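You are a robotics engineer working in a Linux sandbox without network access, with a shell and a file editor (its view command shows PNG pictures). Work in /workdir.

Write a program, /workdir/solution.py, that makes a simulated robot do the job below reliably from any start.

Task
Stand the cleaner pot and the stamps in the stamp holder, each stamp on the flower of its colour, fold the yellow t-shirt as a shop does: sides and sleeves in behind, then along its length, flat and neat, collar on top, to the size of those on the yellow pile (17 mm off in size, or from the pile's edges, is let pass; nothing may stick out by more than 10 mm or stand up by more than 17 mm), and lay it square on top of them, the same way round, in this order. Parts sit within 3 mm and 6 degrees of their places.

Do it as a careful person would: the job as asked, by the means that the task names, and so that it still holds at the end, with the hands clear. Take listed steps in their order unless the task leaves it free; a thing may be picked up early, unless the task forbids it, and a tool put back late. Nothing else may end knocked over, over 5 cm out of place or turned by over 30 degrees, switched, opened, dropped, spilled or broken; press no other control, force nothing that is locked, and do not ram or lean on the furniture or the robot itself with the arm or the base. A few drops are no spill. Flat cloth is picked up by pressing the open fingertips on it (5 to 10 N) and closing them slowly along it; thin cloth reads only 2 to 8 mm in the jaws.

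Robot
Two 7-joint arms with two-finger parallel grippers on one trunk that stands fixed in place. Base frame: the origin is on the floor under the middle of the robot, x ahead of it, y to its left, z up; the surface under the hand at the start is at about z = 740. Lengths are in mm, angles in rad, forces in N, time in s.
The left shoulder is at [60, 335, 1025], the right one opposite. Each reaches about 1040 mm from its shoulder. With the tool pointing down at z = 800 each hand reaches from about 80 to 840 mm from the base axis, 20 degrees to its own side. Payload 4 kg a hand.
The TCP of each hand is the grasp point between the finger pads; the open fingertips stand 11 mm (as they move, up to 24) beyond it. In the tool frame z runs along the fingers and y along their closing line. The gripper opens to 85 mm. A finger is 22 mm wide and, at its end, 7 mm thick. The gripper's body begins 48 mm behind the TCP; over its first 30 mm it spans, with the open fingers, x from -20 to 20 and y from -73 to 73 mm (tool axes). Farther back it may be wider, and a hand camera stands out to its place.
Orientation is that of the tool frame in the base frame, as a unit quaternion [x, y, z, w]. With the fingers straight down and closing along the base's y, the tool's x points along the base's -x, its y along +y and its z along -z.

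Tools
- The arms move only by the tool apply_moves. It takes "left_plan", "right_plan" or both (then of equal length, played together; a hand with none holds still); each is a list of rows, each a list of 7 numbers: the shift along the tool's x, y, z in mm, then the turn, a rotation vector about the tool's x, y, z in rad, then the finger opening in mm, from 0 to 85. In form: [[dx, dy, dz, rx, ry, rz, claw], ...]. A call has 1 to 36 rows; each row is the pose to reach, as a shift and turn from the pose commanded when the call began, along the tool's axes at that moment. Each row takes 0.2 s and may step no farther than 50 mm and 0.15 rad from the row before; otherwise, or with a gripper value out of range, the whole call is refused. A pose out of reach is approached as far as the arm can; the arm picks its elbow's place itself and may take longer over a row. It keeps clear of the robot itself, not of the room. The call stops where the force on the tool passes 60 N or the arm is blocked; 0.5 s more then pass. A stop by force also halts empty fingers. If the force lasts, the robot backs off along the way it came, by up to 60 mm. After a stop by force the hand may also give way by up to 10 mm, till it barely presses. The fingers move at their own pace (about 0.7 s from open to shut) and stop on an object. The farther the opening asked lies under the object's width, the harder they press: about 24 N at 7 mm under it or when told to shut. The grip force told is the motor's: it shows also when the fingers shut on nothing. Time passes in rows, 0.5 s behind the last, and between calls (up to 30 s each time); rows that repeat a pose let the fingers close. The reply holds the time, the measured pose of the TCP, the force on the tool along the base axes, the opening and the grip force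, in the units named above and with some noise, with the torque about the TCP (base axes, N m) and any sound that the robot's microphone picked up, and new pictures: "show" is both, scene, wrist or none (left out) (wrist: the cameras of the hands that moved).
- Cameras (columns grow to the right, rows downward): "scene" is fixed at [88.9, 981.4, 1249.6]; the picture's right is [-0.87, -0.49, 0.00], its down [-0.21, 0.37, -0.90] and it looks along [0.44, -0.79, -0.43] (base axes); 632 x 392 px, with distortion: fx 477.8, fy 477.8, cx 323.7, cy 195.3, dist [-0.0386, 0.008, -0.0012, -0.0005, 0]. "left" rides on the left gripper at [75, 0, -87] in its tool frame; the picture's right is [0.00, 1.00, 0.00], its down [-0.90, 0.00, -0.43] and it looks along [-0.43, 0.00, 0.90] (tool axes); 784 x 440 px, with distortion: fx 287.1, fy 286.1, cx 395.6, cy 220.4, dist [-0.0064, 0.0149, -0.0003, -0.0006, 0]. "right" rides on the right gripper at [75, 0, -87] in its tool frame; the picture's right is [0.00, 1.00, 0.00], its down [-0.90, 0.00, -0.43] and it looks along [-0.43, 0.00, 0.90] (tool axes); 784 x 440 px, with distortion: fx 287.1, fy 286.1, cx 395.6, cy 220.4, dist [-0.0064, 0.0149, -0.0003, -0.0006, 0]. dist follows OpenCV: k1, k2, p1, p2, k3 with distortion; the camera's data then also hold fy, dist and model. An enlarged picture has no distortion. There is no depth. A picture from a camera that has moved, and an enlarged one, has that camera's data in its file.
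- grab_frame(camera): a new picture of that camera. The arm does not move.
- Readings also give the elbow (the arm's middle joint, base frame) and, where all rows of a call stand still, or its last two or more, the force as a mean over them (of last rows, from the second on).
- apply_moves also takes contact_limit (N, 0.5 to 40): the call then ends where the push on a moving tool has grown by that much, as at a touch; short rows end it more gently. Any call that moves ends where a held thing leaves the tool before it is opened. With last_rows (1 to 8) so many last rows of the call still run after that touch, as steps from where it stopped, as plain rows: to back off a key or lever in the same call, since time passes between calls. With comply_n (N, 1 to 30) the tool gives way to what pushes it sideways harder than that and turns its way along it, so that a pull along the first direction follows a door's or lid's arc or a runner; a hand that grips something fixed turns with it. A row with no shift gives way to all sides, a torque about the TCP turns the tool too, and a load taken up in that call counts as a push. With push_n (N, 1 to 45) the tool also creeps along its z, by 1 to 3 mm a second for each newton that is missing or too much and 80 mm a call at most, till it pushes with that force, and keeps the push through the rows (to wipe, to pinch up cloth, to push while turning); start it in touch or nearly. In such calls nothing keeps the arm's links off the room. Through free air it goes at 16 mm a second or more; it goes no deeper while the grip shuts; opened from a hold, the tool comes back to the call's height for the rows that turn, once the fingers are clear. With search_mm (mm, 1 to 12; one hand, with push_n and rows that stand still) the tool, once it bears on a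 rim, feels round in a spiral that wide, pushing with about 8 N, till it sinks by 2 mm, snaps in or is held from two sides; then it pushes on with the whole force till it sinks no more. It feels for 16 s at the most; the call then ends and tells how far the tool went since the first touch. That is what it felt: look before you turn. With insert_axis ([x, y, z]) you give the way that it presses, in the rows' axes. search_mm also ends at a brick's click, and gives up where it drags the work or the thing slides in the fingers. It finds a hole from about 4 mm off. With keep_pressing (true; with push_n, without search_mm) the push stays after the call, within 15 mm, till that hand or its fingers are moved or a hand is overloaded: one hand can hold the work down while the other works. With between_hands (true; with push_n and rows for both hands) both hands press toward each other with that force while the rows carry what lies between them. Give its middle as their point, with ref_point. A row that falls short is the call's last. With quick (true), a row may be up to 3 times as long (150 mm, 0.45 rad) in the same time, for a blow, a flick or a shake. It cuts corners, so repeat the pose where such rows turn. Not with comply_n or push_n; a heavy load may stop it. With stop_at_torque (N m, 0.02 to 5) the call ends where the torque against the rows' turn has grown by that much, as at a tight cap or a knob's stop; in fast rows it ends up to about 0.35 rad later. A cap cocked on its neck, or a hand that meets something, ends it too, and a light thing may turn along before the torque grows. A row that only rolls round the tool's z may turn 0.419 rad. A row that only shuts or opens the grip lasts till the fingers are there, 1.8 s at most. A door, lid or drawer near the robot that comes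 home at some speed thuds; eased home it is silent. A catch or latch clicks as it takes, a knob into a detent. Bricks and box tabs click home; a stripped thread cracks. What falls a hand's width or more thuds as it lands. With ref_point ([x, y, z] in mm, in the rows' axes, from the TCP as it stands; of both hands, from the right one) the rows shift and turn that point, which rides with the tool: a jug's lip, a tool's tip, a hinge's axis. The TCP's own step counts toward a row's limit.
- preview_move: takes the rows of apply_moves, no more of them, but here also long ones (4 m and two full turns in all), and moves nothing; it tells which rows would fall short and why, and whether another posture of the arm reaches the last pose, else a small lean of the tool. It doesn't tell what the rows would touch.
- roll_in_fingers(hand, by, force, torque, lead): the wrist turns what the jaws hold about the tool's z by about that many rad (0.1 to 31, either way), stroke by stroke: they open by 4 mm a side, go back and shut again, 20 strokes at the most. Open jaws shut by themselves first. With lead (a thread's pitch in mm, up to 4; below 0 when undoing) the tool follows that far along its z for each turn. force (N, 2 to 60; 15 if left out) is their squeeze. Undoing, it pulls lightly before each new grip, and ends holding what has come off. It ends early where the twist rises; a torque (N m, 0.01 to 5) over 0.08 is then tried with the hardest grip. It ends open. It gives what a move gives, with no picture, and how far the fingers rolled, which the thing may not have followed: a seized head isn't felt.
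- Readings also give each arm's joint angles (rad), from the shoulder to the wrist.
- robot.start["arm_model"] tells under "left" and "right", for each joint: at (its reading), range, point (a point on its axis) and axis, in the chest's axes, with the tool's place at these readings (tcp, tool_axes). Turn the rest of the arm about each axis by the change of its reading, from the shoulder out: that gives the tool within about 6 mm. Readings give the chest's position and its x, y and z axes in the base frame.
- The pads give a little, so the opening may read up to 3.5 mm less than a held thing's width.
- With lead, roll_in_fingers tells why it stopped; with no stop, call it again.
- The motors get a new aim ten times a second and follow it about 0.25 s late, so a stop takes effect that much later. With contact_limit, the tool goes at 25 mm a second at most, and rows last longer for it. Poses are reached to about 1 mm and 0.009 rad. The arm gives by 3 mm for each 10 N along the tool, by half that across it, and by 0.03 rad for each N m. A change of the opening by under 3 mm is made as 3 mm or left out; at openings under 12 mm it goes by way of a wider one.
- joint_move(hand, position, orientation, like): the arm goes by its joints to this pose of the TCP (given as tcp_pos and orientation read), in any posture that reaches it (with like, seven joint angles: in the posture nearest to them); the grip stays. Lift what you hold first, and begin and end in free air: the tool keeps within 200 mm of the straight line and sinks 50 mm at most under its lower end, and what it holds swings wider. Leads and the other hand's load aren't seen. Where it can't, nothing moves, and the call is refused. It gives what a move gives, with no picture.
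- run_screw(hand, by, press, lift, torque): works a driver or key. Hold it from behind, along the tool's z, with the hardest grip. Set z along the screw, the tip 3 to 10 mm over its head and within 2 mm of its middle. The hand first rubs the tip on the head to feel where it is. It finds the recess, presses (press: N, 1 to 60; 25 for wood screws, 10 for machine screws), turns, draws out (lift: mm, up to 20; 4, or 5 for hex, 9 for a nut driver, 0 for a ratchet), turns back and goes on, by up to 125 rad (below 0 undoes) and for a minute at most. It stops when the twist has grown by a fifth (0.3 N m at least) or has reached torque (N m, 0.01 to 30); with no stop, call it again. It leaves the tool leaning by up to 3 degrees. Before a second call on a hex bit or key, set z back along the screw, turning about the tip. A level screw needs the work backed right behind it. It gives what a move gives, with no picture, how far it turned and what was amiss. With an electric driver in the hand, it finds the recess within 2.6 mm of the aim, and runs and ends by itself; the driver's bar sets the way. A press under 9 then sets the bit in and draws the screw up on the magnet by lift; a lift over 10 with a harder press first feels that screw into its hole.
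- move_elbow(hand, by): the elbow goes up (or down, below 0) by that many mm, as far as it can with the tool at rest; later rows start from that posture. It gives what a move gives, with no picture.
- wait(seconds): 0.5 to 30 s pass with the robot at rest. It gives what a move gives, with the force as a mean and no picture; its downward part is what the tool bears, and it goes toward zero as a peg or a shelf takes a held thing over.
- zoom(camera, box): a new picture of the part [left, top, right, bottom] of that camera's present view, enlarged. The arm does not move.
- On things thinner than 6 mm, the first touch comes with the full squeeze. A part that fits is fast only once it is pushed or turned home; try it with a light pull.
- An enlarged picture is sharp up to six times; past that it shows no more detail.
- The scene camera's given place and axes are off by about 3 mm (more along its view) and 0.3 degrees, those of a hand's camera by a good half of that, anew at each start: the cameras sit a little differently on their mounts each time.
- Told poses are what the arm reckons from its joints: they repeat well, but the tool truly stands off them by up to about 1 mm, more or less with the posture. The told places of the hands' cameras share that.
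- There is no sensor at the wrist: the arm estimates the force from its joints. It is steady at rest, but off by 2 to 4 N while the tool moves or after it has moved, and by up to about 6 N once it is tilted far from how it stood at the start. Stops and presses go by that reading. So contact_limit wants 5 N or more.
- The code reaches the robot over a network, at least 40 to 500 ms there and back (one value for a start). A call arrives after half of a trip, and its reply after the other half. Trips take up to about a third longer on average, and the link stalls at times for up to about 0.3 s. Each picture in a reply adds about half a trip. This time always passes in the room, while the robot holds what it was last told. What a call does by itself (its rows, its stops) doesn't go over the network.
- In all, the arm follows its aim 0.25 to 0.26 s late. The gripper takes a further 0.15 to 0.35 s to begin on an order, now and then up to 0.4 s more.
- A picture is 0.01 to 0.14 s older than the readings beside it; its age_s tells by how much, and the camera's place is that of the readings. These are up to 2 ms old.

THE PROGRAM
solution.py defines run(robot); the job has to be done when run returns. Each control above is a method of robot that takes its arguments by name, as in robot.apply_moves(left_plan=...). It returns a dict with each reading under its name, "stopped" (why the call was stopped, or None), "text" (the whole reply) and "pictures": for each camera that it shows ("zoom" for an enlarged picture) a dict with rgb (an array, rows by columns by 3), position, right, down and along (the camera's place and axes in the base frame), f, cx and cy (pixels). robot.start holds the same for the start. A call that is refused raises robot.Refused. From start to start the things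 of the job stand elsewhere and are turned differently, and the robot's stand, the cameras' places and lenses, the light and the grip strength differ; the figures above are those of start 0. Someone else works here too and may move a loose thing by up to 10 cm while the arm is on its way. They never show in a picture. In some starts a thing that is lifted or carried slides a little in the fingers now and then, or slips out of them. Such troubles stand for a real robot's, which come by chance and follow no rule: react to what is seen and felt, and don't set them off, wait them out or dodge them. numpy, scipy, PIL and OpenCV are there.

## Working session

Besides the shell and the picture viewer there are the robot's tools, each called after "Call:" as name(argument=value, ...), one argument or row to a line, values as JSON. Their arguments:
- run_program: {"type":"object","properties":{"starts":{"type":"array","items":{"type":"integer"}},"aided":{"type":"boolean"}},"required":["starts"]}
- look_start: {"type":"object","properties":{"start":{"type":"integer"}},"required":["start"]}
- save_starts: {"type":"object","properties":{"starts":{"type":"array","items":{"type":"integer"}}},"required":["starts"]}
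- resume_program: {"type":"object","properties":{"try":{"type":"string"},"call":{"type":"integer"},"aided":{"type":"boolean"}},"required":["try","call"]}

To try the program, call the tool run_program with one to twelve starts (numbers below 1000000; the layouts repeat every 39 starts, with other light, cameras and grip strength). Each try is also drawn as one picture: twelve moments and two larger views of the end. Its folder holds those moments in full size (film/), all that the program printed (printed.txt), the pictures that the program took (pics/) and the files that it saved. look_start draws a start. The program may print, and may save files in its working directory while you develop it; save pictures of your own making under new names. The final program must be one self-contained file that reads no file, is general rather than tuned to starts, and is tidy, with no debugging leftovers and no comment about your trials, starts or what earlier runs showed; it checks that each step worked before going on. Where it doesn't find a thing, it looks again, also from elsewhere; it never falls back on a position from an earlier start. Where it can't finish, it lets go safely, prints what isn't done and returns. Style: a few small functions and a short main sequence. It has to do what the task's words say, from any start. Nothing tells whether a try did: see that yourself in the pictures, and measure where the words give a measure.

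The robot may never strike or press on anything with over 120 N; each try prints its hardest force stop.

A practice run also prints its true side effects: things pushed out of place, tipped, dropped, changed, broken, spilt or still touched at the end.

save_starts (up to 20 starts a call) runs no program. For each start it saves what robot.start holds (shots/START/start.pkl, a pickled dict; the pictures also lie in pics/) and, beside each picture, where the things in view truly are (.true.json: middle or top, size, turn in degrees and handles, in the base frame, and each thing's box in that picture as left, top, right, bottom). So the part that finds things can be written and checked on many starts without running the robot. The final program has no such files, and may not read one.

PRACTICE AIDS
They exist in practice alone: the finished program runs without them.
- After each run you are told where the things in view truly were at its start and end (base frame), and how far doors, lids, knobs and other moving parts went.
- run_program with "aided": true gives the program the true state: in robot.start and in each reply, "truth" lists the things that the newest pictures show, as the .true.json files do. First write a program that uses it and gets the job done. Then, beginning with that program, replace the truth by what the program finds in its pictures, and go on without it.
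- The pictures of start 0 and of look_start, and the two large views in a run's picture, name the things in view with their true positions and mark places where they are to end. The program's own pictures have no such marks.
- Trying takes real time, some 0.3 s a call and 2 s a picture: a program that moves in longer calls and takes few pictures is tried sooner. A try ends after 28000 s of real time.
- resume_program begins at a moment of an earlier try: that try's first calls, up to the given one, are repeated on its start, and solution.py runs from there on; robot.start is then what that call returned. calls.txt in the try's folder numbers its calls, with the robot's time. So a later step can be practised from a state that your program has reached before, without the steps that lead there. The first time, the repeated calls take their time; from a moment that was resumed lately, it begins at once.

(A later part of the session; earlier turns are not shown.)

```bash
cd /workdir; ls; ls dev; wc -l dev/*.py; cat dev/build.sh; cat dev/var.py
```

```text
__pycache__
dev
log.txt
pics
runs
shots
solution.py
start0
viz
base.py
build.sh
c1.py
common.py
dbg.py
e1.py
e2.py
e3.py
e4.py
e5.py
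e6.py
e7.py
e8.py
layouts.json
lib.py
lib_old.py
log.txt
mock.py
piles.py
plan0.py
s1.py
s2.py
sheet.py
show.py
start7.py
t1.py
t2.py
t3.py
t4.py
t5.py
t6.py
tags.py
task1.py
task2.py
tv.py
var.py
var.txt
vis.py
wrap.py
   198 dev/base.py
    31 dev/c1.py
    37 dev/common.py
    38 dev/dbg.py
    16 dev/e1.py
    27 dev/e2.py
    60 dev/e3.py
    99 dev/e4.py
   109 dev/e5.py
    32 dev/e6.py
   106 dev/e7.py
   101 dev/e8.py
   246 dev/lib.py
   177 dev/lib_old.py
    57 dev/mock.py
    20 dev/piles.py
    13 dev/plan0.py
    79 dev/s1.py
    76 dev/s2.py
    17 dev/sheet.py
    19 dev/show.py
     1 dev/start7.py
    29 dev/t1.py
    11 dev/t2.py
    18 dev/t3.py
    14 dev/t4.py
    10 dev/t5.py
    37 dev/t6.py
    18 dev/tags.py
   181 dev/task1.py
   249 dev/task2.py
    30 dev/tv.py
     1 dev/var.py
   266 dev/vis.py
    88 dev/wrap.py
  2511 total
#!/bin/sh
cd /workdir/dev
if [ "$1" = final ]; then cat lib.py vis.py task1.py task2.py > ../solution.py; else cat lib.py vis.py task1.py task2.py wrap.py var.py $1 > ../solution.py; fi
python3 -m pyflakes ../solution.py 2>/dev/null; python3 -m py_compile ../solution.py
VAR = {n: dict(k3=i % 4, k4=(i + i // 4) % 4, wipe2=(12, 0)[i % 2], open2=(36, 36, 28)[i % 3], wipe=(20, 20, 10)[i // 4]) for i, n in enumerate((0, 5, 7, 2, 13, 15, 23, 24, 37, 31, 12, 27))}
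```

```bash
cd /workdir; cat dev/lib.py
```

```text
import cv2
import numpy as np
from scipy.optimize import least_squares, linear_sum_assignment
from scipy.spatial.transform import Rotation

HANDS = ("left", "right")
Z = np.array([0.0, 0.0, 1.0])
DOWN = Rotation.from_quat([0, 1, 0, 0])
FINGER, WRIST = 24.0, 309.0
UPPER_ARM, FOREARM = 420.8, 314.3
EYE, SIGHT = np.array([75.0, 0.0, -111.0]), np.array([-0.2, 0.0, 0.98])
TILTS = sorted(np.arange(-60, 66, 1.0), key=lambda t: abs(t - 0.1))
TABLE, CLEAR = 740.0, 850.0


class Undone(Exception):
    pass


def heading(angle):
    return np.array([np.cos(np.radians(angle)), np.sin(np.radians(angle)), 0.0])


def bearing(v):
    return np.degrees(np.arctan2(v[1], v[0]))


def wrap(angle, period=360):
    return (angle + period / 2) % period - period / 2


def ease(t):
    t = np.clip(t, 0, 1)
    return t * t * (3 - 2 * t)


def steps(n):
    return np.arange(1, n + 1) / n


def pose(tip, yaw, claw, tilt=(0, 0)):
    """Fingertip place, tilt (the way the fingers point off the vertical, degrees), yaw (0: camera at -x) and opening."""
    return np.r_[tip, tilt[0], tilt[1], yaw, claw].astype(float)


def raised(p, by=0.0, claw=None):
    return np.r_[p[:3] + by * Z, p[3:6], p[6] if claw is None else claw]


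def backed(p, by, claw=None):
    return np.r_[p[:3] - by * axis_of(p), p[3:6], p[6] if claw is None else claw]


def turn_of(p):
    return Rotation.from_rotvec(np.radians([p[4], -p[3], 0])) * Rotation.from_euler("z", p[5], degrees=True) * DOWN


def axis_of(p):
    angle = np.radians(np.hypot(p[3], p[4]))
    return np.r_[np.radians(p[3:5]) * np.sinc(angle / np.pi), -np.cos(angle)]


def tcp_of(p):
    return p[:3] - FINGER * axis_of(p)


class Arm:
    def __init__(self, start, hand):
        m = start["arm_model"][hand]
        self.hand, self.side = hand, 1 if hand == "left" else -1
        self.at, self.limit = np.array(m["at"]), np.array(m["range"])
        self.point, self.axis = np.array(m["point"]) + start["chest position"], np.array(m["axis"])
        self.tcp, self.axes = np.array(m["tcp"]) + start["chest position"], np.array(m["tool_axes"]).T
        self.shoulder = self.point[1]
        self.parked = pose((420, 560 * self.side, 1000), 180, 85)

    def forward(self, q):
        turns = Rotation.from_rotvec(self.axis * (q - self.at)[:, None]).as_matrix()
        r, t, joints = np.eye(3), np.zeros(3), []
        for turn, p in zip(turns, self.point):
            joints.append(r @ p + t)
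            t = t + r @ (p - turn @ p)
            r = r @ turn
        return r @ self.tcp + t, r @ self.axes, np.array(joints)

    def wrist(self, p):
        return p[:3] - (WRIST + FINGER) * axis_of(p)

    def middle_yaw(self, p):
        return bearing(self.wrist(p) - self.shoulder) + 180

    def posture(self, p, swivel=15.0):
        """Joint angles for a pose, with the elbow up and a little outward."""
        want = turn_of(p).as_matrix()
        along = self.wrist(p) - self.shoulder
        out = heading(bearing(along) + 90 * self.side)
        up = np.cross(along / np.linalg.norm(along), out) * self.side
        normal = out * np.cos(np.radians(swivel)) - up * np.sin(np.radians(swivel))

        def miss(q):
            tcp, axes, joints = self.forward(q)
            return np.r_[tcp - tcp_of(p), 200 * (axes - want).ravel(), 0.03 * (joints[3] - joints[1]) @ normal]
        low, high = self.limit[:, 0] + 0.06, self.limit[:, 1] - 0.06
        low[3] = 0.25
        roll = -self.side * np.radians(wrap(p[5] - self.middle_yaw(p)))
        seed = np.clip([-np.radians(bearing(along)) * self.side, 0.7, 0, 1.2, 0, 1.2, roll], low + 0.01, high - 0.01)
        return least_squares(miss, seed, bounds=(low, high), max_nfev=40).x

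    def strain(self, p):
        """How far a pose lies outside the arm's comfortable range; not above 0 within it."""
        along, axis = self.wrist(p) - self.shoulder, axis_of(p)
        d, out = np.linalg.norm(along), heading(bearing(along))
        slope = np.arccos(np.clip((d * d + FOREARM ** 2 - UPPER_ARM ** 2) / (2 * d * FOREARM), -1, 1)) - np.arcsin(along[2] / d)
        bend = np.arccos(np.clip((out * np.cos(slope) - Z * np.sin(slope)) @ axis, -1, 1))
        pitch = np.arctan2(-axis[2], axis @ out) - slope
        return max(d - 715, 275 - d, 300 * (bend - 1.9), 300 * (0.2 - pitch))

    def easiest(self, poses):
        """The first pose that the arm reaches well, else the one that strains it least."""
        tried = []
        for p in poses:
            tried.append((self.strain(p), p))
            if tried[-1][0] <= 0:
                break
        return min(tried, key=lambda t: t[0])[1]

    def eased(self, p, way=None):
        """The pose with the least extra tilt (along way, else along the arm) that the arm reaches well."""
        way = heading(bearing(p[:3] - self.shoulder)) if way is None else way
        return self.easiest(p + np.r_[0, 0, 0, tilt * way[:2], 0, 0] for tilt in TILTS)

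    def viewpoint(self, centre, distance, yaw=180):
        """A pose that has a point in the upper half of the picture, clear of the fingers, seen as steeply as the arm allows."""
        way = heading(bearing(centre - self.shoulder))
        turns = (pose((0, 0, 0), yaw, 85, tilt * way - 11 * heading(yaw)) for tilt in TILTS)
        return self.easiest(np.r_[centre - turn_of(p).apply(EYE + distance * SIGHT), p[3:]] for p in turns)


class Rig:
    def __init__(self, robot):
        self.robot, self.read = robot, dict(robot.start)
        self.arms = {h: Arm(robot.start, h) for h in HANDS}
        self.mounts = {h: self.mount(h, robot.start["pictures"][h]) for h in HANDS}
        self.gains, self.nearer = {}, dict.fromkeys(HANDS, 0.0)
        self.claw = {h: float(np.clip(self.read[h + "_width"], 0, 85)) for h in HANDS}

    def take(self, reply):
        self.read.update(reply)
        return reply

    def width(self, hand):
        return self.read[hand + "_width"]

    def in_tool(self, hand, way):
        return Rotation.from_quat(self.read[hand + "_orientation"]).inv().apply(way)

    def mount(self, hand, cam):
        axes = {k: self.in_tool(hand, cam[k]) for k in ("right", "down", "along")}
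        return dict(cam, position=self.in_tool(hand, np.subtract(cam["position"], self.read[hand + "_tcp_pos"])), **axes)

    def at(self, hand):
        turn = Rotation.from_quat(self.read[hand + "_orientation"])
        z, arm = turn.apply(Z), self.arms[hand]
        tilt = heading(bearing(z)) * np.degrees(np.arccos(np.clip(-z[2], -1, 1)))
        x = (Rotation.from_rotvec(np.radians([-tilt[1], tilt[0], 0])) * turn).apply([-1, 0, 0])
        p = pose(self.read[hand + "_tcp_pos"] + FINGER * z, bearing(x), self.claw[hand], tilt)
        near = arm.middle_yaw(p) - arm.side * np.degrees(self.read[hand + "_joint angles"][6])
        p[5] = near + wrap(p[5] - near)
        return p

    def rows(self, hand, poses):
        back = Rotation.from_quat(self.read[hand + "_orientation"]).inv()
        return [np.r_[back.apply(tcp_of(p) - self.read[hand + "_tcp_pos"]), (back * turn_of(p)).as_rotvec(), p[6]].tolist() for p in poses]

    def go(self, ways, step=46.0, **options):
        """Takes the hands through their lists of poses, together. False if they were stopped or fell short."""
        ways = {h: np.atleast_2d(w) for h, w in ways.items()}
        tracks = {h: [self.at(h)] for h in ways}
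        for i in range(max(map(len, ways.values()))):
            legs = {h: (tracks[h][-1], w[min(i, len(w) - 1)]) for h, w in ways.items()}
            n = max(max(np.linalg.norm(tcp_of(b) - tcp_of(a)) / step, np.linalg.norm((b - a)[3:6]) / 7.5) for a, b in legs.values())
            for h, (a, b) in legs.items():
                tracks[h] += [np.r_[(a + (b - a) * t)[:6], b[6]] for t in steps(max(1, int(np.ceil(n))))]
        for i in range(1, len(next(iter(tracks.values()))), 36):
            reply = self.take(self.robot.apply_moves(**{h + "_plan": self.rows(h, t[i:i + 36]) for h, t in tracks.items()}, **options))
            self.claw.update({h: t[i:i + 36][-1][6] for h, t in tracks.items()})
            if reply["stopped"] or "out of reach" in reply["text"]:
                return False
        return True

    def jump(self, hand, p):
        try:
            self.take(self.robot.joint_move(hand=hand, position=tcp_of(p).tolist(), orientation=turn_of(p).as_quat().tolist(),
                                            like=self.arms[hand].posture(p).tolist()))
        except self.robot.Refused:
            pass
        return self.go({hand: p})

    def over(self, hand, p):
        return self.arms[hand].eased(raised(p, max(CLEAR - p[2], 0)))

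    def travel(self, **goals):
        """Takes hands to their poses above the things on the table; a hand without a goal gets out of the way first."""
        for group in ({h: a.parked for h, a in self.arms.items() if h not in goals and np.abs(self.at(h) - a.parked)[:6].max() > 20}, goals):
            ways = {h: [raised(self.over(h, self.at(h)), claw=p[6]), self.over(h, p), p] for h, p in group.items()}
            if ways and not self.go(ways):
                self.go({h: self.arms[h].eased(raised(self.at(h), 50)) for h in group})
                if not all(self.jump(h, self.over(h, p)) and self.go({h: p}) for h, p in group.items()):
                    raise Undone("an arm cannot get to its place")

    def look(self, hand, centre=None, radius=None):
        """A picture from a hand's camera; with a centre and a radius, of that part alone."""
        if centre is None:
            cam = self.robot.grab_frame(camera=hand)["pictures"][hand]
            self.gains.setdefault(hand, white_balance(cam["rgb"]))
        else:
            mount, point = self.mounts[hand], self.in_tool(hand, centre - self.read[hand + "_tcp_pos"])
            size = np.array(mount["rgb"].shape[1::-1])
            middle, half = np.clip(project(mount, point), 20, size - 20), radius * mount["f"] / np.linalg.norm(point - mount["position"])
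            corners = np.clip([middle - half, middle + half], 0, size)
            cam = self.robot.zoom(camera=hand, box=corners.astype(int).ravel().tolist())["pictures"]["zoom"]
        return dict(cam, position=cam["position"] + self.nearer[hand] * np.array(cam["along"]), gain=exposed(cam["rgb"], self.gains[hand]), claw=self.claw[hand])

    def view(self, hand, centre, distance, yaw=180):
        self.travel(**{hand: self.arms[hand].viewpoint(np.asarray(centre, float), distance, yaw)})
        return self.look(hand)

    def search(self, hands, spot, what, first=(630, 335, 580)):
        """Looks over the table from one place after another until spot finds something in a picture."""
        for x, y, distance in (first, (760, 335, 540), (440, 335, 520), (600, 40, 600), (440, 40, 520), (460, 560, 420), (620, 260, 400)):
            for hand in hands:
                found = spot(self.view(hand, (x, y * self.arms[hand].side, TABLE), distance))
                if found is not None:
                    return found
        raise Undone(f"the {what} is nowhere to be seen")


def project(cam, pts):
    d = np.asarray(pts, float) - cam["position"]
    z = np.maximum(d @ cam["along"], 1e-3)
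    x, y = d @ cam["right"] / z, d @ cam["down"] / z
    k1, k2, p1, p2, k3 = cam.get("dist", np.zeros(5))
    r2 = np.minimum(x * x + y * y, 4.0)
    s = 1 + r2 * (k1 + r2 * (k2 + r2 * k3))
    return np.stack([cam["cx"] + cam["f"] * (x * s + 2 * p1 * x * y + p2 * (r2 + 2 * x * x)),
                     cam["cy"] + cam.get("fy", cam["f"]) * (y * s + p1 * (r2 + 2 * y * y) + 2 * p2 * x * y)], -1)
```

```bash
cd /workdir; cat dev/task2.py
```

```text
FIRST_FOLD, WIDTH, LENGTH = 99, 186, 218
P = dict(wipe2=12, open2=36, wipe=20, force4=8, k3=0, k4=0)
PINCH3 = [(8, 40, 0, 1), (14, 36, 0, 1), (8, 40, 0, 0), (4, 46, 0, 1)]
PINCH4 = [("v", 10, 48, 15), ("v", 18, 44, 6), ("u", 12, 46, 6), ("v", 8, 60, 12)]


def find_pile(rig):
    for distance in (360, 420, 300):
        rough = rig.search(["right"], spot_pile, "yellow pile", (540, 400, 540))
        pile = fit_pile(rig.view("right", rough(), distance), rough)
        if pile:
            return pile
    raise Undone("the yellow pile cannot be made out")


def find_shirt(rig):
    """The place of the spread t-shirt: the middle of its hem, heading for the collar."""
    for hand in ("right", "left", "right"):
        rough = rig.search([hand], fit_shirt, "t-shirt", (600, 20, 600))
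        shirt = fit_shirt(rig.view(hand, rough(-15), 600), rough)
        if shirt:
            return shirt.moved(SHIRT[0, 0])
    raise Undone("the t-shirt does not lie spread out")


def measure(rig, hand, place, length, across, pile, height=6):
    """Looks down on the cloth that runs ahead from a place."""
    middle = place.moved(length / 2, np.mean(across), height)
    cam = rig.view(hand, middle(), 1.35 * np.ptp(across) + 30)
    return Cloth(cloth_points(Plan(cam, middle, (length / 2 + 50, np.ptp(across) / 2 + 30), 1), pile), place)


def follow(rig, path):
    return rig.go({h: [poses[h] for poses in path] for h in path[0]})


def pinch(rig, grips, inward=None, least=1.5, force=7, over=8):
    """Presses the open fingertips on the cloth and closes them; at an edge, the inner finger stays where it is. Lets go if it holds too little."""
    rig.travel(**{h: rig.arms[h].eased(backed(p, 80)) for h, p in grips.items()})
    if rig.go({h: [backed(p, over + by) for by in (30, 10, 0)] for h, p in grips.items()}):
        plans = {}
        for h, p in grips.items():
            sweep = np.sign(rig.in_tool(h, inward[h])[1]) if inward else 0
            closing = [(p[6] - w, w if w >= 12 else 0) for w in np.r_[np.arange(p[6] - 4, 0, -4), 0, 0, 0]]
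            plans[h + "_plan"] = [[0, sweep * shut / 2, 0, 0, 0, 0, float(w)] for shut, w in [(0, p[6])] * (4 + over // 5) + closing]
        reply = rig.take(rig.robot.apply_moves(push_n=force, **plans))
        rig.claw.update(dict.fromkeys(grips, 0))
        if reply["stopped"]:
            rig.go({h: [rig.at(h)] * 2 for h in grips})
        if holds(rig, grips, least):
            return True
    let_go(rig, grips, 26)
    return False


def holds(rig, hands, least):
    return min(rig.width(h) for h in hands) >= least


def let_go(rig, hands, opening=18, wipe=(0, 0, 0)):
    """Opens the fingers and draws them off the cloth, sideways first by the wipe, which strokes a pinched edge flat."""
    at = {h: raised(rig.at(h), claw=opening) for h in hands}
    off = {h: p + np.r_[wipe, 0, 0, 0, 0] for h, p in at.items()}
    rig.go({h: [at[h], backed((at[h] + p) / 2, 1), backed(p, 6), backed(p, 25), rig.arms[h].eased(raised(backed(p, 25), 50))] for h, p in off.items()})


def swing(rig, ends, rises, n=14):
    """Takes the hands over an arc to their end poses."""
    starts = {h: rig.at(h) for h in ends}

    def between(h, t):
        a, b = starts[h], ends[h]
        return np.r_[a[:3] + (b - a)[:3] * (1 - np.cos(np.pi * t)) / 2 + rises[h] * np.sin(np.pi * t) * Z, (a + (b - a) * ease(1.3 * t))[3:6], 0]
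    return follow(rig, [{h: rig.arms[h].eased(between(h, t)) for h in ends} for t in steps(n)])


def between(a, b, t):
    return Place(a() + (b() - a()) * t, a.angle + (b.angle - a.angle) * t)


def bar(rig, middle, lean=0, claw=0, way=None):
    """Poses for the hands at the two ends of the t-shirt's length, closing across it."""
    along, tilt = heading(middle.angle), lean * heading(middle.angle + 90)
    right = rig.arms["right"].eased(pose(middle(182), middle.angle + 180, claw, tilt), way)
    aside = max(right[3:5] @ along[:2] - 25, 0) * along
    return dict(left=rig.arms["left"].eased(pose(middle(-182), middle.angle + 180, claw, tilt + aside), way), right=right)


def lay_face_down(rig, line, body, strip):
    """Lifts the t-shirt, held along its first fold, till it hangs, and lays it out face down with that side and sleeve on its back."""
    a, b = line.moved(0, 60 * body, 385), strip.moved(214, 275, 385)
    path = [bar(rig, line.moved(0, 60 * body * ease(t), 4 + 381 * ease(0.1 + 0.9 * t))) for t in steps(12)]
    path += [bar(rig, between(a, b, t), 35 * t) for t in ease(steps(18))]
    down = [(275, 385)] * 3 + [(277, 367), (275, 353), (267, 340), (249, 325), (224, 305)] + [(224 - 295 * t, 305 - 289 * t) for t in steps(12)] + [(-91, 12)]
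    follow(rig, path + [bar(rig, strip.moved(214, v, z), 35) for v, z in down])
    let_go(rig, HANDS)


def turn_over(rig, strip):
    for _ in range(3):
        line = find_shirt(rig).moved(216, FIRST_FOLD)
        if pinch(rig, bar(rig, line, claw=30, way=heading(line.angle))):
            return lay_face_down(rig, line, -1, strip)
    raise Undone("the t-shirt cannot be picked up")


def lay_again(rig, cloth, strip):
    """Takes the t-shirt up by its first fold, so that it hangs out smooth, and lays it out anew."""
    rear = cloth.corner(-1, -1)[0]
    a, b = (strip(u, cloth.span(1, u)[0] + 12) for u in (rear + 30, rear + 385))
    line = Place((a + b) / 2 + 4 * heading(strip.angle), bearing(b - a))
    if pinch(rig, bar(rig, line, claw=40, way=heading(line.angle)), dict.fromkeys(HANDS, heading(line.angle + 90)), over=14):
        lay_face_down(rig, line.moved(0, 16), 1, strip)


def lies_flat(cloth):
    """Whether the t-shirt lies with one side folded and the other spread out."""
    near, hem, cuff = cloth.corner(-1, -1), cloth.corner(-1, 1), cloth.corner(0.27, 0.96)
    widths = [np.ptp(cloth.span(1, near[0] + u)) for u in (25, 110, 200)]
    return np.abs(np.r_[hem - near - (0, 255), cuff - near - (330, 340)]).max() < 25 and np.ptp(widths) < 14


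def is_strip(cloth):
    """Whether the cloth is a straight strip as wide as the shirts on the pile."""
    edges = np.array([cloth.span(1, u) for u in np.linspace(15, cloth.span(0)[1] - 45, 12)])
    return np.abs(edges - (-WIDTH / 2, WIDTH / 2)).max() < 9


def fold_side(rig, cloth):
    """Folds the far side and its sleeve over, by the corners of the hem and the cuff."""
    strip, back = cloth.place, -heading(cloth.place.angle + 90)
    corners = cloth.corner(-1, 1) + (16, -3), cloth.corner(0.27, 0.96) - (2, 9)
    grips, ends, rises = {}, {}, {}
    for h, (u, v), yaw, claw, bend, z in zip(HANDS, corners, (strip.angle + 180, strip.angle + 344), (36, P["open2"]), (24, 34), (12, 18)):
        near = cloth.span(1, u)[0]
        grips[h] = rig.arms[h].eased(pose(strip(u, v), yaw, claw), heading(yaw + 180))
        ends[h] = pose(strip(u, 2 * (near + WIDTH) + bend - v + claw / 2 - 18, z), yaw, 0, -40 * back)
        rises[h] = 0.8 * (v - near - WIDTH)
    if not pinch(rig, grips, dict.fromkeys(HANDS, back)):
        return False
    swing(rig, ends, rises)
    let_go(rig, HANDS, wipe=P["wipe2"] * back)
    return True


def fold_sides(rig, strip, pile):
    turn_over(rig, strip)
    for _ in range(4):
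        cloth = measure(rig, "right", strip, 450, (-110, 260), pile)
        if lies_flat(cloth):
            if not fold_side(rig, cloth):
                continue
            cloth = measure(rig, "right", strip, 450, (-125, 125), pile)
            if is_strip(cloth.squared()):
                return cloth.squared()
        lay_again(rig, cloth, strip)
    raise Undone("the t-shirt's sides are not folded neatly")


def fold_length(rig, cloth, attempt):
    """Folds the collar end over onto the hem, by the edges of the shoulders."""
    strip, back = cloth.place, -heading(cloth.place.angle)
    forward, collar = heading(strip.angle + 90), cloth.span(0)[1]
    inset, claw, roll, anchor = PINCH3[(attempt + P["k3"]) % 4]
    grips, ends = {}, {}
    for h, v, lean in zip(HANDS, (-75, 75), (14, 0)):
        u = cloth.span(0, v, 4)[1] - inset
        grips[h] = rig.arms[h].eased(pose(strip(u, v), strip.angle + 270, claw, lean * forward + roll * back), forward)
        ends[h] = rig.arms[h].eased(pose(strip(2 * (collar - LENGTH) - 37 - (u - claw / 2), v, 22), strip.angle + 270, 0, lean * forward))
    ends["left"][3] = max(ends["left"][3], ends["right"][3] + 12)
    if not pinch(rig, grips, dict.fromkeys(HANDS, back) if anchor else None, 2, over=18):
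        return False
    swing(rig, ends, dict.fromkeys(HANDS, 80), 18)
    let_go(rig, HANDS, 24, P["wipe"] * back)
    return True


def corner_grip(arm, cloth, hem, ahead, attempt):
    """A pose for pinching all layers at a corner of the collar end; the fingers point inward as far as the arm allows."""
    packet, side = cloth.place, arm.side
    way, inset, claw, most = PINCH4[(attempt + P["k4"]) % 4]
    front, inward = heading(packet.angle), -side * heading(packet.angle + 90)
    u = min(cloth.corner(1, side)[0], hem) - 15
    if way == "v":
        tip, yaw, roll, free = packet(u, cloth.span(1, u)[int(side > 0)] - side * inset), packet.angle + 180, inward, front
    else:
        tip, yaw, roll, free = packet(u + 15 - inset, cloth.span(1, u)[int(side > 0)] - side * 18), packet.angle + 90, -front, inward * side
        ahead = 20 * (side > 0)
    poses = (pose(tip + 5 * Z, yaw, claw, r * roll + (ahead + lean) * free) for most_lean in (16, 24, 32, 45) for r in np.arange(most, -4, -3) for lean in TILTS[:2 * most_lean:3])
    return arm.easiest(poses), roll


def stack(rig, cloth, hem, pile, attempt):
    """Lifts the folded t-shirt by the corners of its collar end and lays it on the pile, fold first."""
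    left, packet, length = rig.arms["left"], cloth.place, cloth.span(0)[1]
    goal = pile.moved(-length / 2 - 2)
    reach = goal(length - 42, WIDTH / 2 - 28) - left.shoulder
    short = max(np.linalg.norm(reach[:2]) - 930, 0) * heading(pile.angle - 45)
    lean = left.eased(pose(left.shoulder + reach - short, 180, 0))[3:5] @ heading(pile.angle)[:2]
    grips = {h: corner_grip(rig.arms[h], cloth, packet.local(hem)[0], min(lean, 15) * (h == "left"), attempt) for h in HANDS}
    if not pinch(rig, {h: g[0] for h, g in grips.items()}, {h: g[1] for h, g in grips.items()}, 5.5 - attempt // 3 * 3, P["force4"], 28):
        return False
    held, goal = {h: rig.at(h) for h in HANDS}, Place(goal() - short, goal.angle)
    hang = np.mean([packet.local(p[:3])[0] for p in held.values()])

    def hands(fold, u, z):
        return {h: rig.arms[h].eased(carried(p, packet, fold.moved(u - hang, 0, z))) for h, p in held.items()}
    a, b = packet.moved(15, 0, hang + 60), goal.moved(5, 0, hang + 30)
    path = [hands(packet, 15 + (hang - 15) * np.cos(t * np.pi / 2), (hang + 60) * np.sin(t * np.pi / 2)) for t in steps(9)]
    path += [hands(between(a, b, t), 0, 0) for t in np.r_[ease(steps(20)), 1, 1]]
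    path += [hands(goal, 5 + (hang - 5) * np.sin(t * np.pi / 2) ** 1.3, 8 + (hang - 15) * abs(np.cos(t * np.pi / 2)) ** 1.3) for t in steps(12)]
    if follow(rig, path[:31]) and follow(rig, path[31:]) and short.any():
        let_go(rig, ["left"], 26)
        p = raised(rig.at("right"), 4)
        rig.go({"right": [rig.arms["right"].eased(p + np.r_[short * t, 0, 0, 0, 0]) for t in steps(8)]})
    let_go(rig, [h for h in HANDS if rig.claw[h] == 0], 26)
    return True


def fold_shirt(rig, holder):
    pile = find_pile(rig)
    room = holder(0, -92)[1] - 45, pile()[1] + 585
    strip = Place((max(480, holder()[0] - 195), min(room[0], max(room[1], 190)), TABLE), -90)
    cloth = fold_sides(rig, strip, pile)
    for attempt in range(4):
        if fold_length(rig, cloth, attempt):
            break
        cloth = measure(rig, "right", strip, 450, (-125, 125), pile).squared()
    else:
        raise Undone("the t-shirt is not folded along its length")
    for attempt in range(4):
        if stack(rig, measure(rig, "left", cloth.place.moved(200, turn=180), LENGTH, (-125, 125), pile, 12).squared(), cloth.place(), pile, attempt):
            break
    else:
        raise Undone("the t-shirt is not on the pile")
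    rig.view("right", pile(), 380, pile.angle + 180)


def run(robot):
    rig = Rig(robot)
    try:
        for hand, arm in rig.arms.items():
            rig.jump(hand, arm.parked)
        fold_shirt(rig, fill_holder(rig))
    except Undone as undone:
        print("Not done:", undone)
    rig.travel()
```

```bash
cd /workdir; cat dev/task1.py; cat dev/wrap.py; cat dev/mock.py
```

```text
class Thing:
    """The pot or a stamp: its height, where it is gripped, how wide it is there, and where it was last seen."""

    def __init__(self, name):
        self.name, self.is_pot, self.place = name, name == "pot", None
        self.solid, self.top, self.waist, self.width = (POT, 58, 32, 40.5) if self.is_pot else (BLOCK, 48, 23, 23.7)
        self.label, self.ahead = ("cleaner pot", 70) if self.is_pot else (name + " stamp", -130)

    def grip(self, place, lean):
        p = pose(place(z=self.waist + 12), place.angle + 180, self.width + (30 if self.is_pot else 22), lean * heading(place.angle))
        return backed(p, -12)

    def turns(self, arm, place):
        """The ways round in which the thing may stand at a place, the handiest first."""
        ahead = bearing(place.origin - arm.shoulder)
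        angles = ahead + np.array([0, 30, -30, 60, -60]) if self.is_pot else [wrap(place.angle, 180)]
        return [Place(place.origin, a) for a in angles]

    def plan(self, arm, sources, targets):
        """The least lean of the hand with which it reaches both a source and a target: strain, lean, source, target."""
        def best(places, lean):
            return min(((max(0, *(arm.strain(raised(self.grip(p, lean), z)) for z in (0, LIFT))), p) for p in places), key=lambda b: b[0])
        plans = [(best(sources, lean), best(targets, lean), lean) for lean in TILTS[:90:3] if lean > -25]
        return min(((max(a[0], b[0]), lean, a[1], b[1]) for a, b, lean in plans), key=lambda plan: plan[0])

    def spot(self, cam, holder):
        return spot_pot(cam, holder) if self.is_pot else spot_stamp(cam, self.name, holder)

    def fit(self, cam, near, holder=None):
        """The exact place in a close picture, or None. With the holder given, near may be rough."""
        if holder and self.is_pot:
            near = spot_pot(cam, holder, near)
        if near is None:
            return None
        share, place = fit_stamp(cam, near) if holder and not self.is_pot else fit_outline(cam, self.solid, near, 8 if self.is_pot else 5)
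        return place if share > 0.4 and (self.is_pot or knob_colour(cam, place) == self.name) else None

    def is_held(self, rig, hand):
        return abs(rig.width(hand) - self.width) < 3.5


class Holder:
    def __init__(self, rig):
        self.rig = rig
        self.find()
        cam = rig.look("left", self.place(), 125)
        _, fitted = fit_outline(cam, HOLDER, self.place, 5, any_height=True)
        rig.nearer["left"] += (TABLE - fitted.origin[2]) / cam["along"][2]
        score, colours, self.place = max((read_labels(cam, self.place.moved(turn=a)) for a in (0, 90, 180, -90)), key=lambda r: r[0])
        if score < 0.15:
            raise Undone("the flowers in the stamp holder cannot be made out")
        self.pockets = dict(zip(["pot"] + colours, [POT_POCKET] + POCKETS))
        self.refit(rig.look("left", self.place(), 125))

    def find(self, angle=0.0):
        for _ in range(3):
            rough = self.rig.search(["left"], spot_holder, "stamp holder")
            self.place = Place(rough.origin, angle + wrap(rough.angle - angle, 90))
            self.rig.travel(left=self.rig.arms["left"].viewpoint(self.place(), 290))
            if self.refit(self.rig.look("left", self.place(), 125), 12):
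                return
        raise Undone("the stamp holder cannot be made out")

    def refit(self, cam, reach=6):
        share, place = fit_outline(cam, HOLDER, self.place, reach)
        if share > 0.25:
            self.place = place
        return share > 0.25

    def pocket(self, thing):
        return self.place.moved(*self.pockets[thing.name], POCKET_FLOOR)


LIFT = 78


def carried(p, source, target):
    """The pose that a hand comes to as what it holds goes from one place to another."""
    turn = Place((0, 0, 0), target.angle - source.angle)
    return pose(target(*source.local(p[:3]), p[2] - source.origin[2]), p[5] + turn.angle, p[6], turn(*p[3:5]))


def held_place(rig, hand, thing, place, p):
    """Where the thing is now, which was at a place when the hand had the pose p."""
    now = rig.at(hand)
    near = Place(now[:3] + (turn_of(now) * turn_of(p).inv()).apply(place.origin - p[:3]), place.angle + now[5] - p[5])
    share, fitted = fit_outline(rig.look(hand, near(z=15), 40), thing.solid, near, 4)
    return fitted if share > 0.15 else near


def pick(rig, hand, thing, targets, holder):
    """Lifts a thing. Gives the place where it hangs and the target that suits the grip, or None if it was not there."""
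    arm = rig.arms[hand]
    rig.travel(**{hand: arm.eased(pose(thing.place(z=thing.top + 55), 180 + thing.turns(arm, thing.place)[0].angle * thing.is_pot, 85))})
    place = thing.fit(rig.look(hand, thing.place(z=25), 60), thing.place, holder)
    if place is None:
        return None
    _, lean, source, target = thing.plan(arm, thing.turns(arm, place), targets)
    rig.go({hand: [raised(thing.grip(source, lean), z) for z in (LIFT, thing.top - thing.waist + 12)]})
    place = thing.fit(rig.look(hand, source(z=25), 50), source)
    if place is None:
        return None
    place = Place(place.origin, source.angle if thing.is_pot else place.angle)
    grip = thing.grip(place, lean)
    if not rig.go({hand: [raised(grip, thing.top - thing.waist + 8), grip]}, contact_limit=12):
        return None
    rig.go({hand: [raised(grip, claw=0)] * 2})
    gripped = rig.at(hand)
    if not (thing.is_held(rig, hand) and rig.go({hand: raised(gripped, LIFT)}) and thing.is_held(rig, hand)):
        rig.go({hand: [raised(rig.at(hand), claw=grip[6])] * 2})
        return None
    held = held_place(rig, hand, thing, place, gripped)
    return Place(held.origin, place.angle if thing.is_pot else held.angle), target


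def lower(rig, hand, p, above):
    """Lowers a hand gently till what it holds touches. Gives how far above the pose that was."""
    rig.go({hand: [raised(p, above)] * 2})
    rig.go({hand: raised(p, above)})
    rig.go({hand: raised(p, -3)}, step=1.5, contact_limit=6)
    return rig.at(hand)[2] - p[2]


def release(rig, hand, thing):
    p = raised(rig.at(hand), claw=thing.width + (20 if thing.is_pot else 12))
    rig.go({hand: [p, p, raised(p, 45), rig.arms[hand].eased(raised(p, LIFT))]})


def set_down(rig, hand, thing, p, place):
    rig.travel(**{hand: raised(p, LIFT)})
    if thing.is_held(rig, hand):
        lower(rig, hand, p, 12)
        thing.place = place
    release(rig, hand, thing)


def bring_nearer(rig, thing, holder):
    """The right hand puts a thing on a bare patch of table that the left one reaches too."""
    shoulders = [a.shoulder for a in rig.arms.values()]
    patch = rig.search(["right"], lambda cam: spot_bare_patch(cam, shoulders, holder.place), "room for the " + thing.label, (holder.place(-170)[0], 40, 540))
    picked, thing.place = pick(rig, "right", thing, thing.turns(rig.arms["right"], patch), holder.place), None
    if picked:
        set_down(rig, "right", thing, carried(rig.at("right"), *picked), patch)


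def insert(rig, thing, holder):
    """The left hand takes a thing to its pocket. If it does not sink in there, it is put back. True if it stands in it."""
    source = thing.place
    picked, thing.place = pick(rig, "left", thing, [holder.pocket(thing)], holder.place), None
    if picked is None:
        return False
    held, lifted = picked[0], rig.at("left")
    rig.travel(left=raised(carried(lifted, held, holder.pocket(thing)), LIFT - POCKET_FLOOR))
    found = holder.refit(rig.look("left"))
    if found and thing.is_held(rig, "left") and lower(rig, "left", carried(lifted, held, holder.pocket(thing)), 14) < 4 and thing.is_held(rig, "left"):
        release(rig, "left", thing)
        return True
    set_down(rig, "left", thing, raised(lifted, -LIFT), source)
    holder.find(holder.place.angle)
    return False


def stand_in_holder(rig, thing, holder):
    left = rig.arms["left"]
    for _ in range(8):
        hands = HANDS[::-1] if thing.is_pot else HANDS
        thing.place = thing.place or rig.search(hands, lambda cam: thing.spot(cam, holder.place), thing.label, (holder.place(thing.ahead)[0], 335, 540))
        if np.linalg.norm((thing.place.origin - left.shoulder)[:2]) > 830:
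            bring_nearer(rig, thing, holder)
        elif insert(rig, thing, holder):
            return
    raise Undone(f"the {thing.label} does not go into the holder")


def fill_holder(rig):
    holder = Holder(rig)
    for name in holder.pockets:
        stand_in_holder(rig, Thing(name), holder)
    return holder.place


# ---- dev wrapper
import time, pickle, inspect, functools
np.set_printoptions(precision=1, suppress=True, linewidth=220)
T0 = time.time(); _p = print; _log = open('log.txt', 'w'); REC = []; G = {}
def print(*a, **k):
    if str(a[0]).startswith('Not done'): _p(*a)
    _p(*a, file=_log); _log.flush()
KEY = {(400, 541): 0, (552, 621): 1, (398, 452): 2, (386, 388): 3, (401, 403): 4, (333, 562): 5, (352, 396): 6, (336, 517): 7, (444, 577): 8, (433, 594): 9, (376, 505): 10, (349, 375): 11, (464, 371): 12, (514, 565): 13, (415, 442): 14, (444, 487): 15, (379, 442): 16, (468, 467): 17, (503, 541): 18, (480, 456): 19, (457, 510): 20, (379, 431): 21, (307, 425): 22, (536, 365): 23, (520, 453): 24, (426, 487): 25, (304, 340): 26, (409, 368): 27, (493, 490): 28, (313, 452): 29, (482, 420): 30, (515, 540): 31, (413, 539): 32, (472, 506): 33, (330, 434): 34, (410, 354): 35, (416, 332): 36, (567, 612): 37, (372, 547): 38}
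def layout(robot):
    t = next((t for t in robot.start.get('truth') or [] if t['name'].startswith('red')), None)
    return KEY[min(KEY, key=lambda k: np.linalg.norm(np.array(k) - t['centre'][:2]))] if t else -1
def short(x):
    if isinstance(x, Place): return f'P({x.origin[0]:.1f},{x.origin[1]:.1f},{x.origin[2]:.0f},{x.angle:.1f})'
    if isinstance(x, Thing): return x.name
    if isinstance(x, Cloth):
        if x.span(1)[1] < 180: x = x.squared()
        r, f = x.span(0)
        return f'Cloth {short(x.place)} area {len(x.uv)} u {r:.0f}..{f:.0f} v ' + ' '.join('%.0f:%.0f..%.0f' % (u, *x.span(1, u)) for u in np.linspace(r + 15, f - 45, 5)) + ' ends ' + ' '.join('%d:%.0f..%.0f' % (v, *x.span(0, v, 4)) for v in (-74, 0, 74))
    if isinstance(x, (tuple, list)): return '(' + ' '.join(map(short, x)) + ')'
    if isinstance(x, dict): return '{cam}' if 'rgb' in x else '{' + ' '.join(f'{k}:{short(v)}' for k, v in x.items()) + '}'
    if isinstance(x, (float, np.floating)): return f'{x:.2f}'
    return '' if isinstance(x, (Rig, Holder)) else str(x)
def stage(): return '/'.join(f.function for f in inspect.stack(0)[::-1] if f.function in STAGES)
def traced(name, owner=None, args=False, after=None):
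    f = getattr(owner, name) if owner else globals()[name]
    @functools.wraps(f)
    def g(*a, **k):
        r = f(*a, **k); rig = G['rig']
        print(f"[{rig.read['time']:.0f}s {time.time()-T0:.0f}r #{G['n']}] {name}", short(a) if args else '', '->', short(r), after(rig, *a) if after else '')
        return r
    setattr(owner, name, g) if owner else globals().__setitem__(name, g)
STAGES = ('find_pile', 'find_shirt', 'measure', 'stack', 'search', 'held_place', 'pick', 'insert', 'find', 'fold_shirt', 'bring_nearer', 'inspect_holder', 'inspect_pile')
class Spy:
    def __init__(s, robot): s.r = robot; s.start = robot.start; s.Refused = robot.Refused
    def __getattr__(s, name):
        def call(**k):
            G['n'] += 1; r = getattr(s.r, name)(**k)
            if r.get('truth'): G['truth'] = r['truth']
            odd = [l[:230] for l in r['text'].split('\n') if 'out of reach' in l]
            if (r.get('stopped') and 'contact_limit' not in k) or odd: print('  !!', f"#{G['n']}", name, stage(), r.get('stopped'), odd)
            return r
        return call
_look = Rig.look
def look(self, hand, centre=None, radius=None):
    cam = _look(self, hand, centre, radius)
    REC.append(dict(tag=stage(), n=G['n'], hand=hand, cam=cam, truth=G.pop('truth', None), at=self.at(hand), width=self.width(hand))); G['last'] = REC[-1]
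    pickle.dump(REC[-1], open('rec.pkl', 'ab'))
    return cam
Rig.look = look
_init = Rig.__init__
def init(self, robot): _init(self, robot); G['rig'] = self
Rig.__init__ = init
def true_of(word, full=False):
    t = next((t for t in G['last']['truth'] or [] if t['name'].startswith(word)), None)
    return t and (t if full else [t[k] for k in (('top_z',) if 'corners' in t else ('centre', 'yaw', 'tilt'))])
def snap(rig, c, r=300):
    cam = rig.robot.start['pictures']['scene']; m = project(cam, c); k = r * cam["f"] / np.linalg.norm(np.asarray(c) - cam["position"]); h, w = cam["rgb"].shape[:2]
    z = rig.robot.zoom(camera="scene", box=[int(max(0, m[0] - k)), int(max(0, m[1] - k * .62)), int(min(w, m[0] + k)), int(min(h, m[1] + k * .62))])
    pickle.dump(dict(tag='snap', n=G['n'], cam=z['pictures']['zoom'], truth=G.pop('truth', None)), open('rec.pkl', 'ab'))
hands_of = lambda rig, *a: ' '.join(f'{h[0]}{rig.at(h)[:6]} w{rig.width(h)}' for h in HANDS)
traced('fit', Thing, after=lambda rig, t, *a: (t.name, true_of('cleaner' if t.is_pot else t.name)))
traced('refit', Holder, after=lambda rig, h, *a: (short(h.place), round(rig.nearer['left'], 1), true_of('stamp holder')))
traced('search', Rig); traced('lower', after=lambda rig, r, h, p, a: ((rig.at(h) - p)[:6], rig.width(h)))
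for n in ('insert', 'bring_nearer', 'find_shirt', 'lies_flat', 'is_strip', 'lay_again', 'held_place'): traced(n)
traced('find_pile', after=lambda *a: true_of('folded')); traced('measure', after=lambda *a: true_of('yellow'))
_pinch = pinch
def pinch(rig, grips, *a, **k): G['grips'] = grips; return _pinch(rig, grips, *a, **k)
traced('holds', after=lambda rig, *a: ' '.join(f'{h[0]} aim{p[3:]} got{(rig.at(h) - p)[:3]} w{rig.width(h)}' for h, p in G['grips'].items()))
traced('follow', after=hands_of); 
_stack = stack
def stack(rig, cloth, hem, pile, attempt):
    global follow
    f = follow
    def g(rig, path):
        r = f(rig, path)
        if len(path) > 20: snap(rig, pile(-100, 0, 90), 220)
        return r
    follow = g; r = _stack(rig, cloth, hem, pile, attempt); follow = f; G['pile'] = pile
    return r
_run = run
def run(robot):
    G['n'] = 0; pickle.dump(dict(robot.start), open('start.pkl', 'wb')); n = layout(robot); P.update(VAR.get(n, {})); print('layout', n, P)
    _run(Spy(robot))
    if 'pile' in G:
        pile = G['pile']; t = true_of('yellow', True); snap(G['rig'], pile(), 170)
        if t: print('onpile', pile.local(t['corners']).ravel(), 'neck', pile.local(t['neck']), t['top_z'], true_of('folded'))
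"""Kinematic dry run (vision replaced by truth, no physics): exceptions, strain, hand spacing. mock.py N.. ; env PILE=dx,dy,angle"""
import sys,os,json,inspect,collections
sys.path.insert(0,'/workdir/dev'); os.chdir('/tmp')
exec(''.join(open(f'/workdir/dev/{f}.py').read() for f in ('lib','vis','task1','task2')))
from common import load
np.set_printoptions(precision=0,suppress=True,linewidth=200)
PILES={0:(490,-423),2:(499,-511),5:(414,-280),7:(490,-391),13:(629,-352),15:(530,-450),23:(656,-569),24:(636,-485),31:(501,-329),37:(564,-310),38:(479,-368)}
if os.path.exists('/workdir/dev/piles.json'): PILES.update({int(k):v for k,v in json.load(open('/workdir/dev/piles.json')).items()})
class Mock:
    class Refused(Exception): pass
    def __init__(s,n):
        s.start,s.T=load(n); s.lay=json.load(open('/workdir/dev/layouts.json'))[str(n)]; s.n=n
        s.r=dict(s.start,stopped=None,text=''); s.arms={h:Arm(s.start,h) for h in HANDS}; s.worst=collections.defaultdict(float); s.w=4; s.close={}
    def set(s,h,p,R):
        s.r[h+'_tcp_pos']=list(p); s.r[h+'_orientation']=list(R.as_quat()); s.r[h+'_joint angles']=[0]*7
    def apply_moves(s,**k):
        where='/'.join(f.function for f in inspect.stack(0)[::-1][3:-1] if f.function not in('go','follow','run','fold_shirt','fill_holder','stand_in_holder','<genexpr>')); body={}
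        for h in HANDS:
            rows=np.array(k.get(h+'_plan',[[0]*6+[s.r[h+'_width']]]*len(k.get('left_plan') or k['right_plan']))); assert len(rows)<=36
            d=np.diff(np.vstack([np.zeros(7),rows]),axis=0); assert np.linalg.norm(d[:,:3],axis=1).max()<=50.01,d
            R=Rotation.from_quat(s.r[h+'_orientation']); p=np.array(s.r[h+'_tcp_pos']); arm=s.arms[h]; body[h]=[]
            for r in rows:
                Q=R*Rotation.from_rotvec(r[3:6]); z=Q.apply(Z); c=p+R.apply(r[:3]); tilt=heading(bearing(z))*np.degrees(np.arccos(min(1,-z[2])))
                x=(Rotation.from_rotvec(np.radians([-tilt[1],tilt[0],0]))*Q).apply([-1,0,0]); P_=pose(c+24*z,bearing(x),0,tilt)
                if h+'_plan' in k:
                    for key,v in (('strain',arm.strain(P_)-12),('roll',abs(wrap(P_[5]-arm.middle_yaw(P_)))-150),('tilt',np.hypot(*tilt[:2])-55)): s.worst[where,h,key]=max(s.worst[where,h,key],v)
                body[h].append(c+Q.apply([(0,0,10),(0,30,-60),(0,-30,-60),(60,0,-95),(0,0,-120),(0,0,-180),(0,0,-240),(0,0,-309)]))
            if h+'_plan' in k: s.set(h,p+R.apply(rows[-1,:3]),R*Rotation.from_rotvec(rows[-1,3:6])); s.r[h+'_width']=max(s.w,rows[-1,6])
        rad=np.array([12,25,25,35,42,45,48,60])
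        gap=min((np.linalg.norm(a[:,None]-b[None],axis=2)-rad[:,None]-rad[None]).min() for a,b in zip(*body.values()))
        s.worst[where,'','near']=max(s.worst[where,'','near'],25-gap)
        s.r['time']+=.5+.2*len(rows); return dict(s.r)
    def joint_move(s,hand,position,orientation,like): s.set(hand,position,Rotation.from_quat(orientation)); return dict(s.r)
def rect(place,poly):
    U,V=np.meshgrid(np.arange(-20,470.,1.5),np.arange(-130,270.,1.5),indexing='ij')
    m=cv2.fillPoly(np.zeros(U.shape,np.uint8),[((np.array(poly)+(20,130))/1.5)[:,::-1].astype(np.int32)],1)>0
    return Cloth(place(U[m],V[m]),place)
def main(n):
    global spot_holder,fit_outline,read_labels,spot_bare_patch,spot_pile,fit_pile,fit_shirt,measure
    M=Mock(n); xs,ys=M.lay[:2]; H=Place((xs+45,ys+400,740)); at={}
    pl=[float(v) for v in os.environ['PILE'].split(',')] if 'PILE' in os.environ else None
    pile=Place((xs+pl[0],ys+pl[1],775),pl[2]) if pl else Place((*PILES.get(n,(xs-80,ys-380))[:2],775),(*PILES.get(n,(0,0)),0)[2])
    Rig.look=lambda *a,**k:dict(along=-Z); spot_holder=lambda c:H; fit_outline=lambda c,s,p,*a,**k:(1,p)
    read_labels=lambda c,p:(1-abs(p.angle),['purple','pink','orange','red','blue','green'],p); spot_bare_patch=lambda *a:Place((xs-190,ys-250,740) if xs<650 else (xs-130,ys+200,740))
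    def spot(t,c,h):
        M.w=t.width; k=next((v for k,v in M.T.items() if k.startswith('cleaner' if t.is_pot else t.name)),None) or dict(centre=[xs+200,ys-300] if t.is_pot else [xs-150,ys+400],yaw=-90)
        at[t.name]=Place((*k['centre'][:2],740),k['yaw']+90); return at[t.name]
    Thing.spot=spot; Thing.fit=lambda t,c,near,holder=None:Place(near.origin,at[t.name].angle) if holder else near
    def pile_(c): M.w=4; return pile
    spot_pile=pile_; fit_pile=lambda c,r:pile; fit_shirt=lambda c,r=None:Place((xs,ys,740),9)
    def measure(rig,hand,place,length,across,pile,height=6):
        rig.view(hand,place(length/2,np.mean(across),height),1.35*np.ptp(across)+30)
        if length<300: return rect(place,[(0,-92),(0,92),(215,92),(215,70),(224,53),(215,0),(224,-53),(215,-70),(215,-92)])
        if across[1]<200: return rect(place,[(5,-95),(5,88),(428,88),(436,70),(455,50),(440,0),(455,-55),(425,-95)])
        return rect(place,[(5,-100),(4,155),(264,155),(252,194),(346,242),(412,130),(455,45),(440,-8),(455,-60),(425,-92)])
    run(M); print(n,(xs,ys),pile.origin[:2],'t',round(M.r['time']),{'.'.join(k):round(v) for k,v in M.worst.items() if v>0})
for n in map(int,sys.argv[1:]): main(n)
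```

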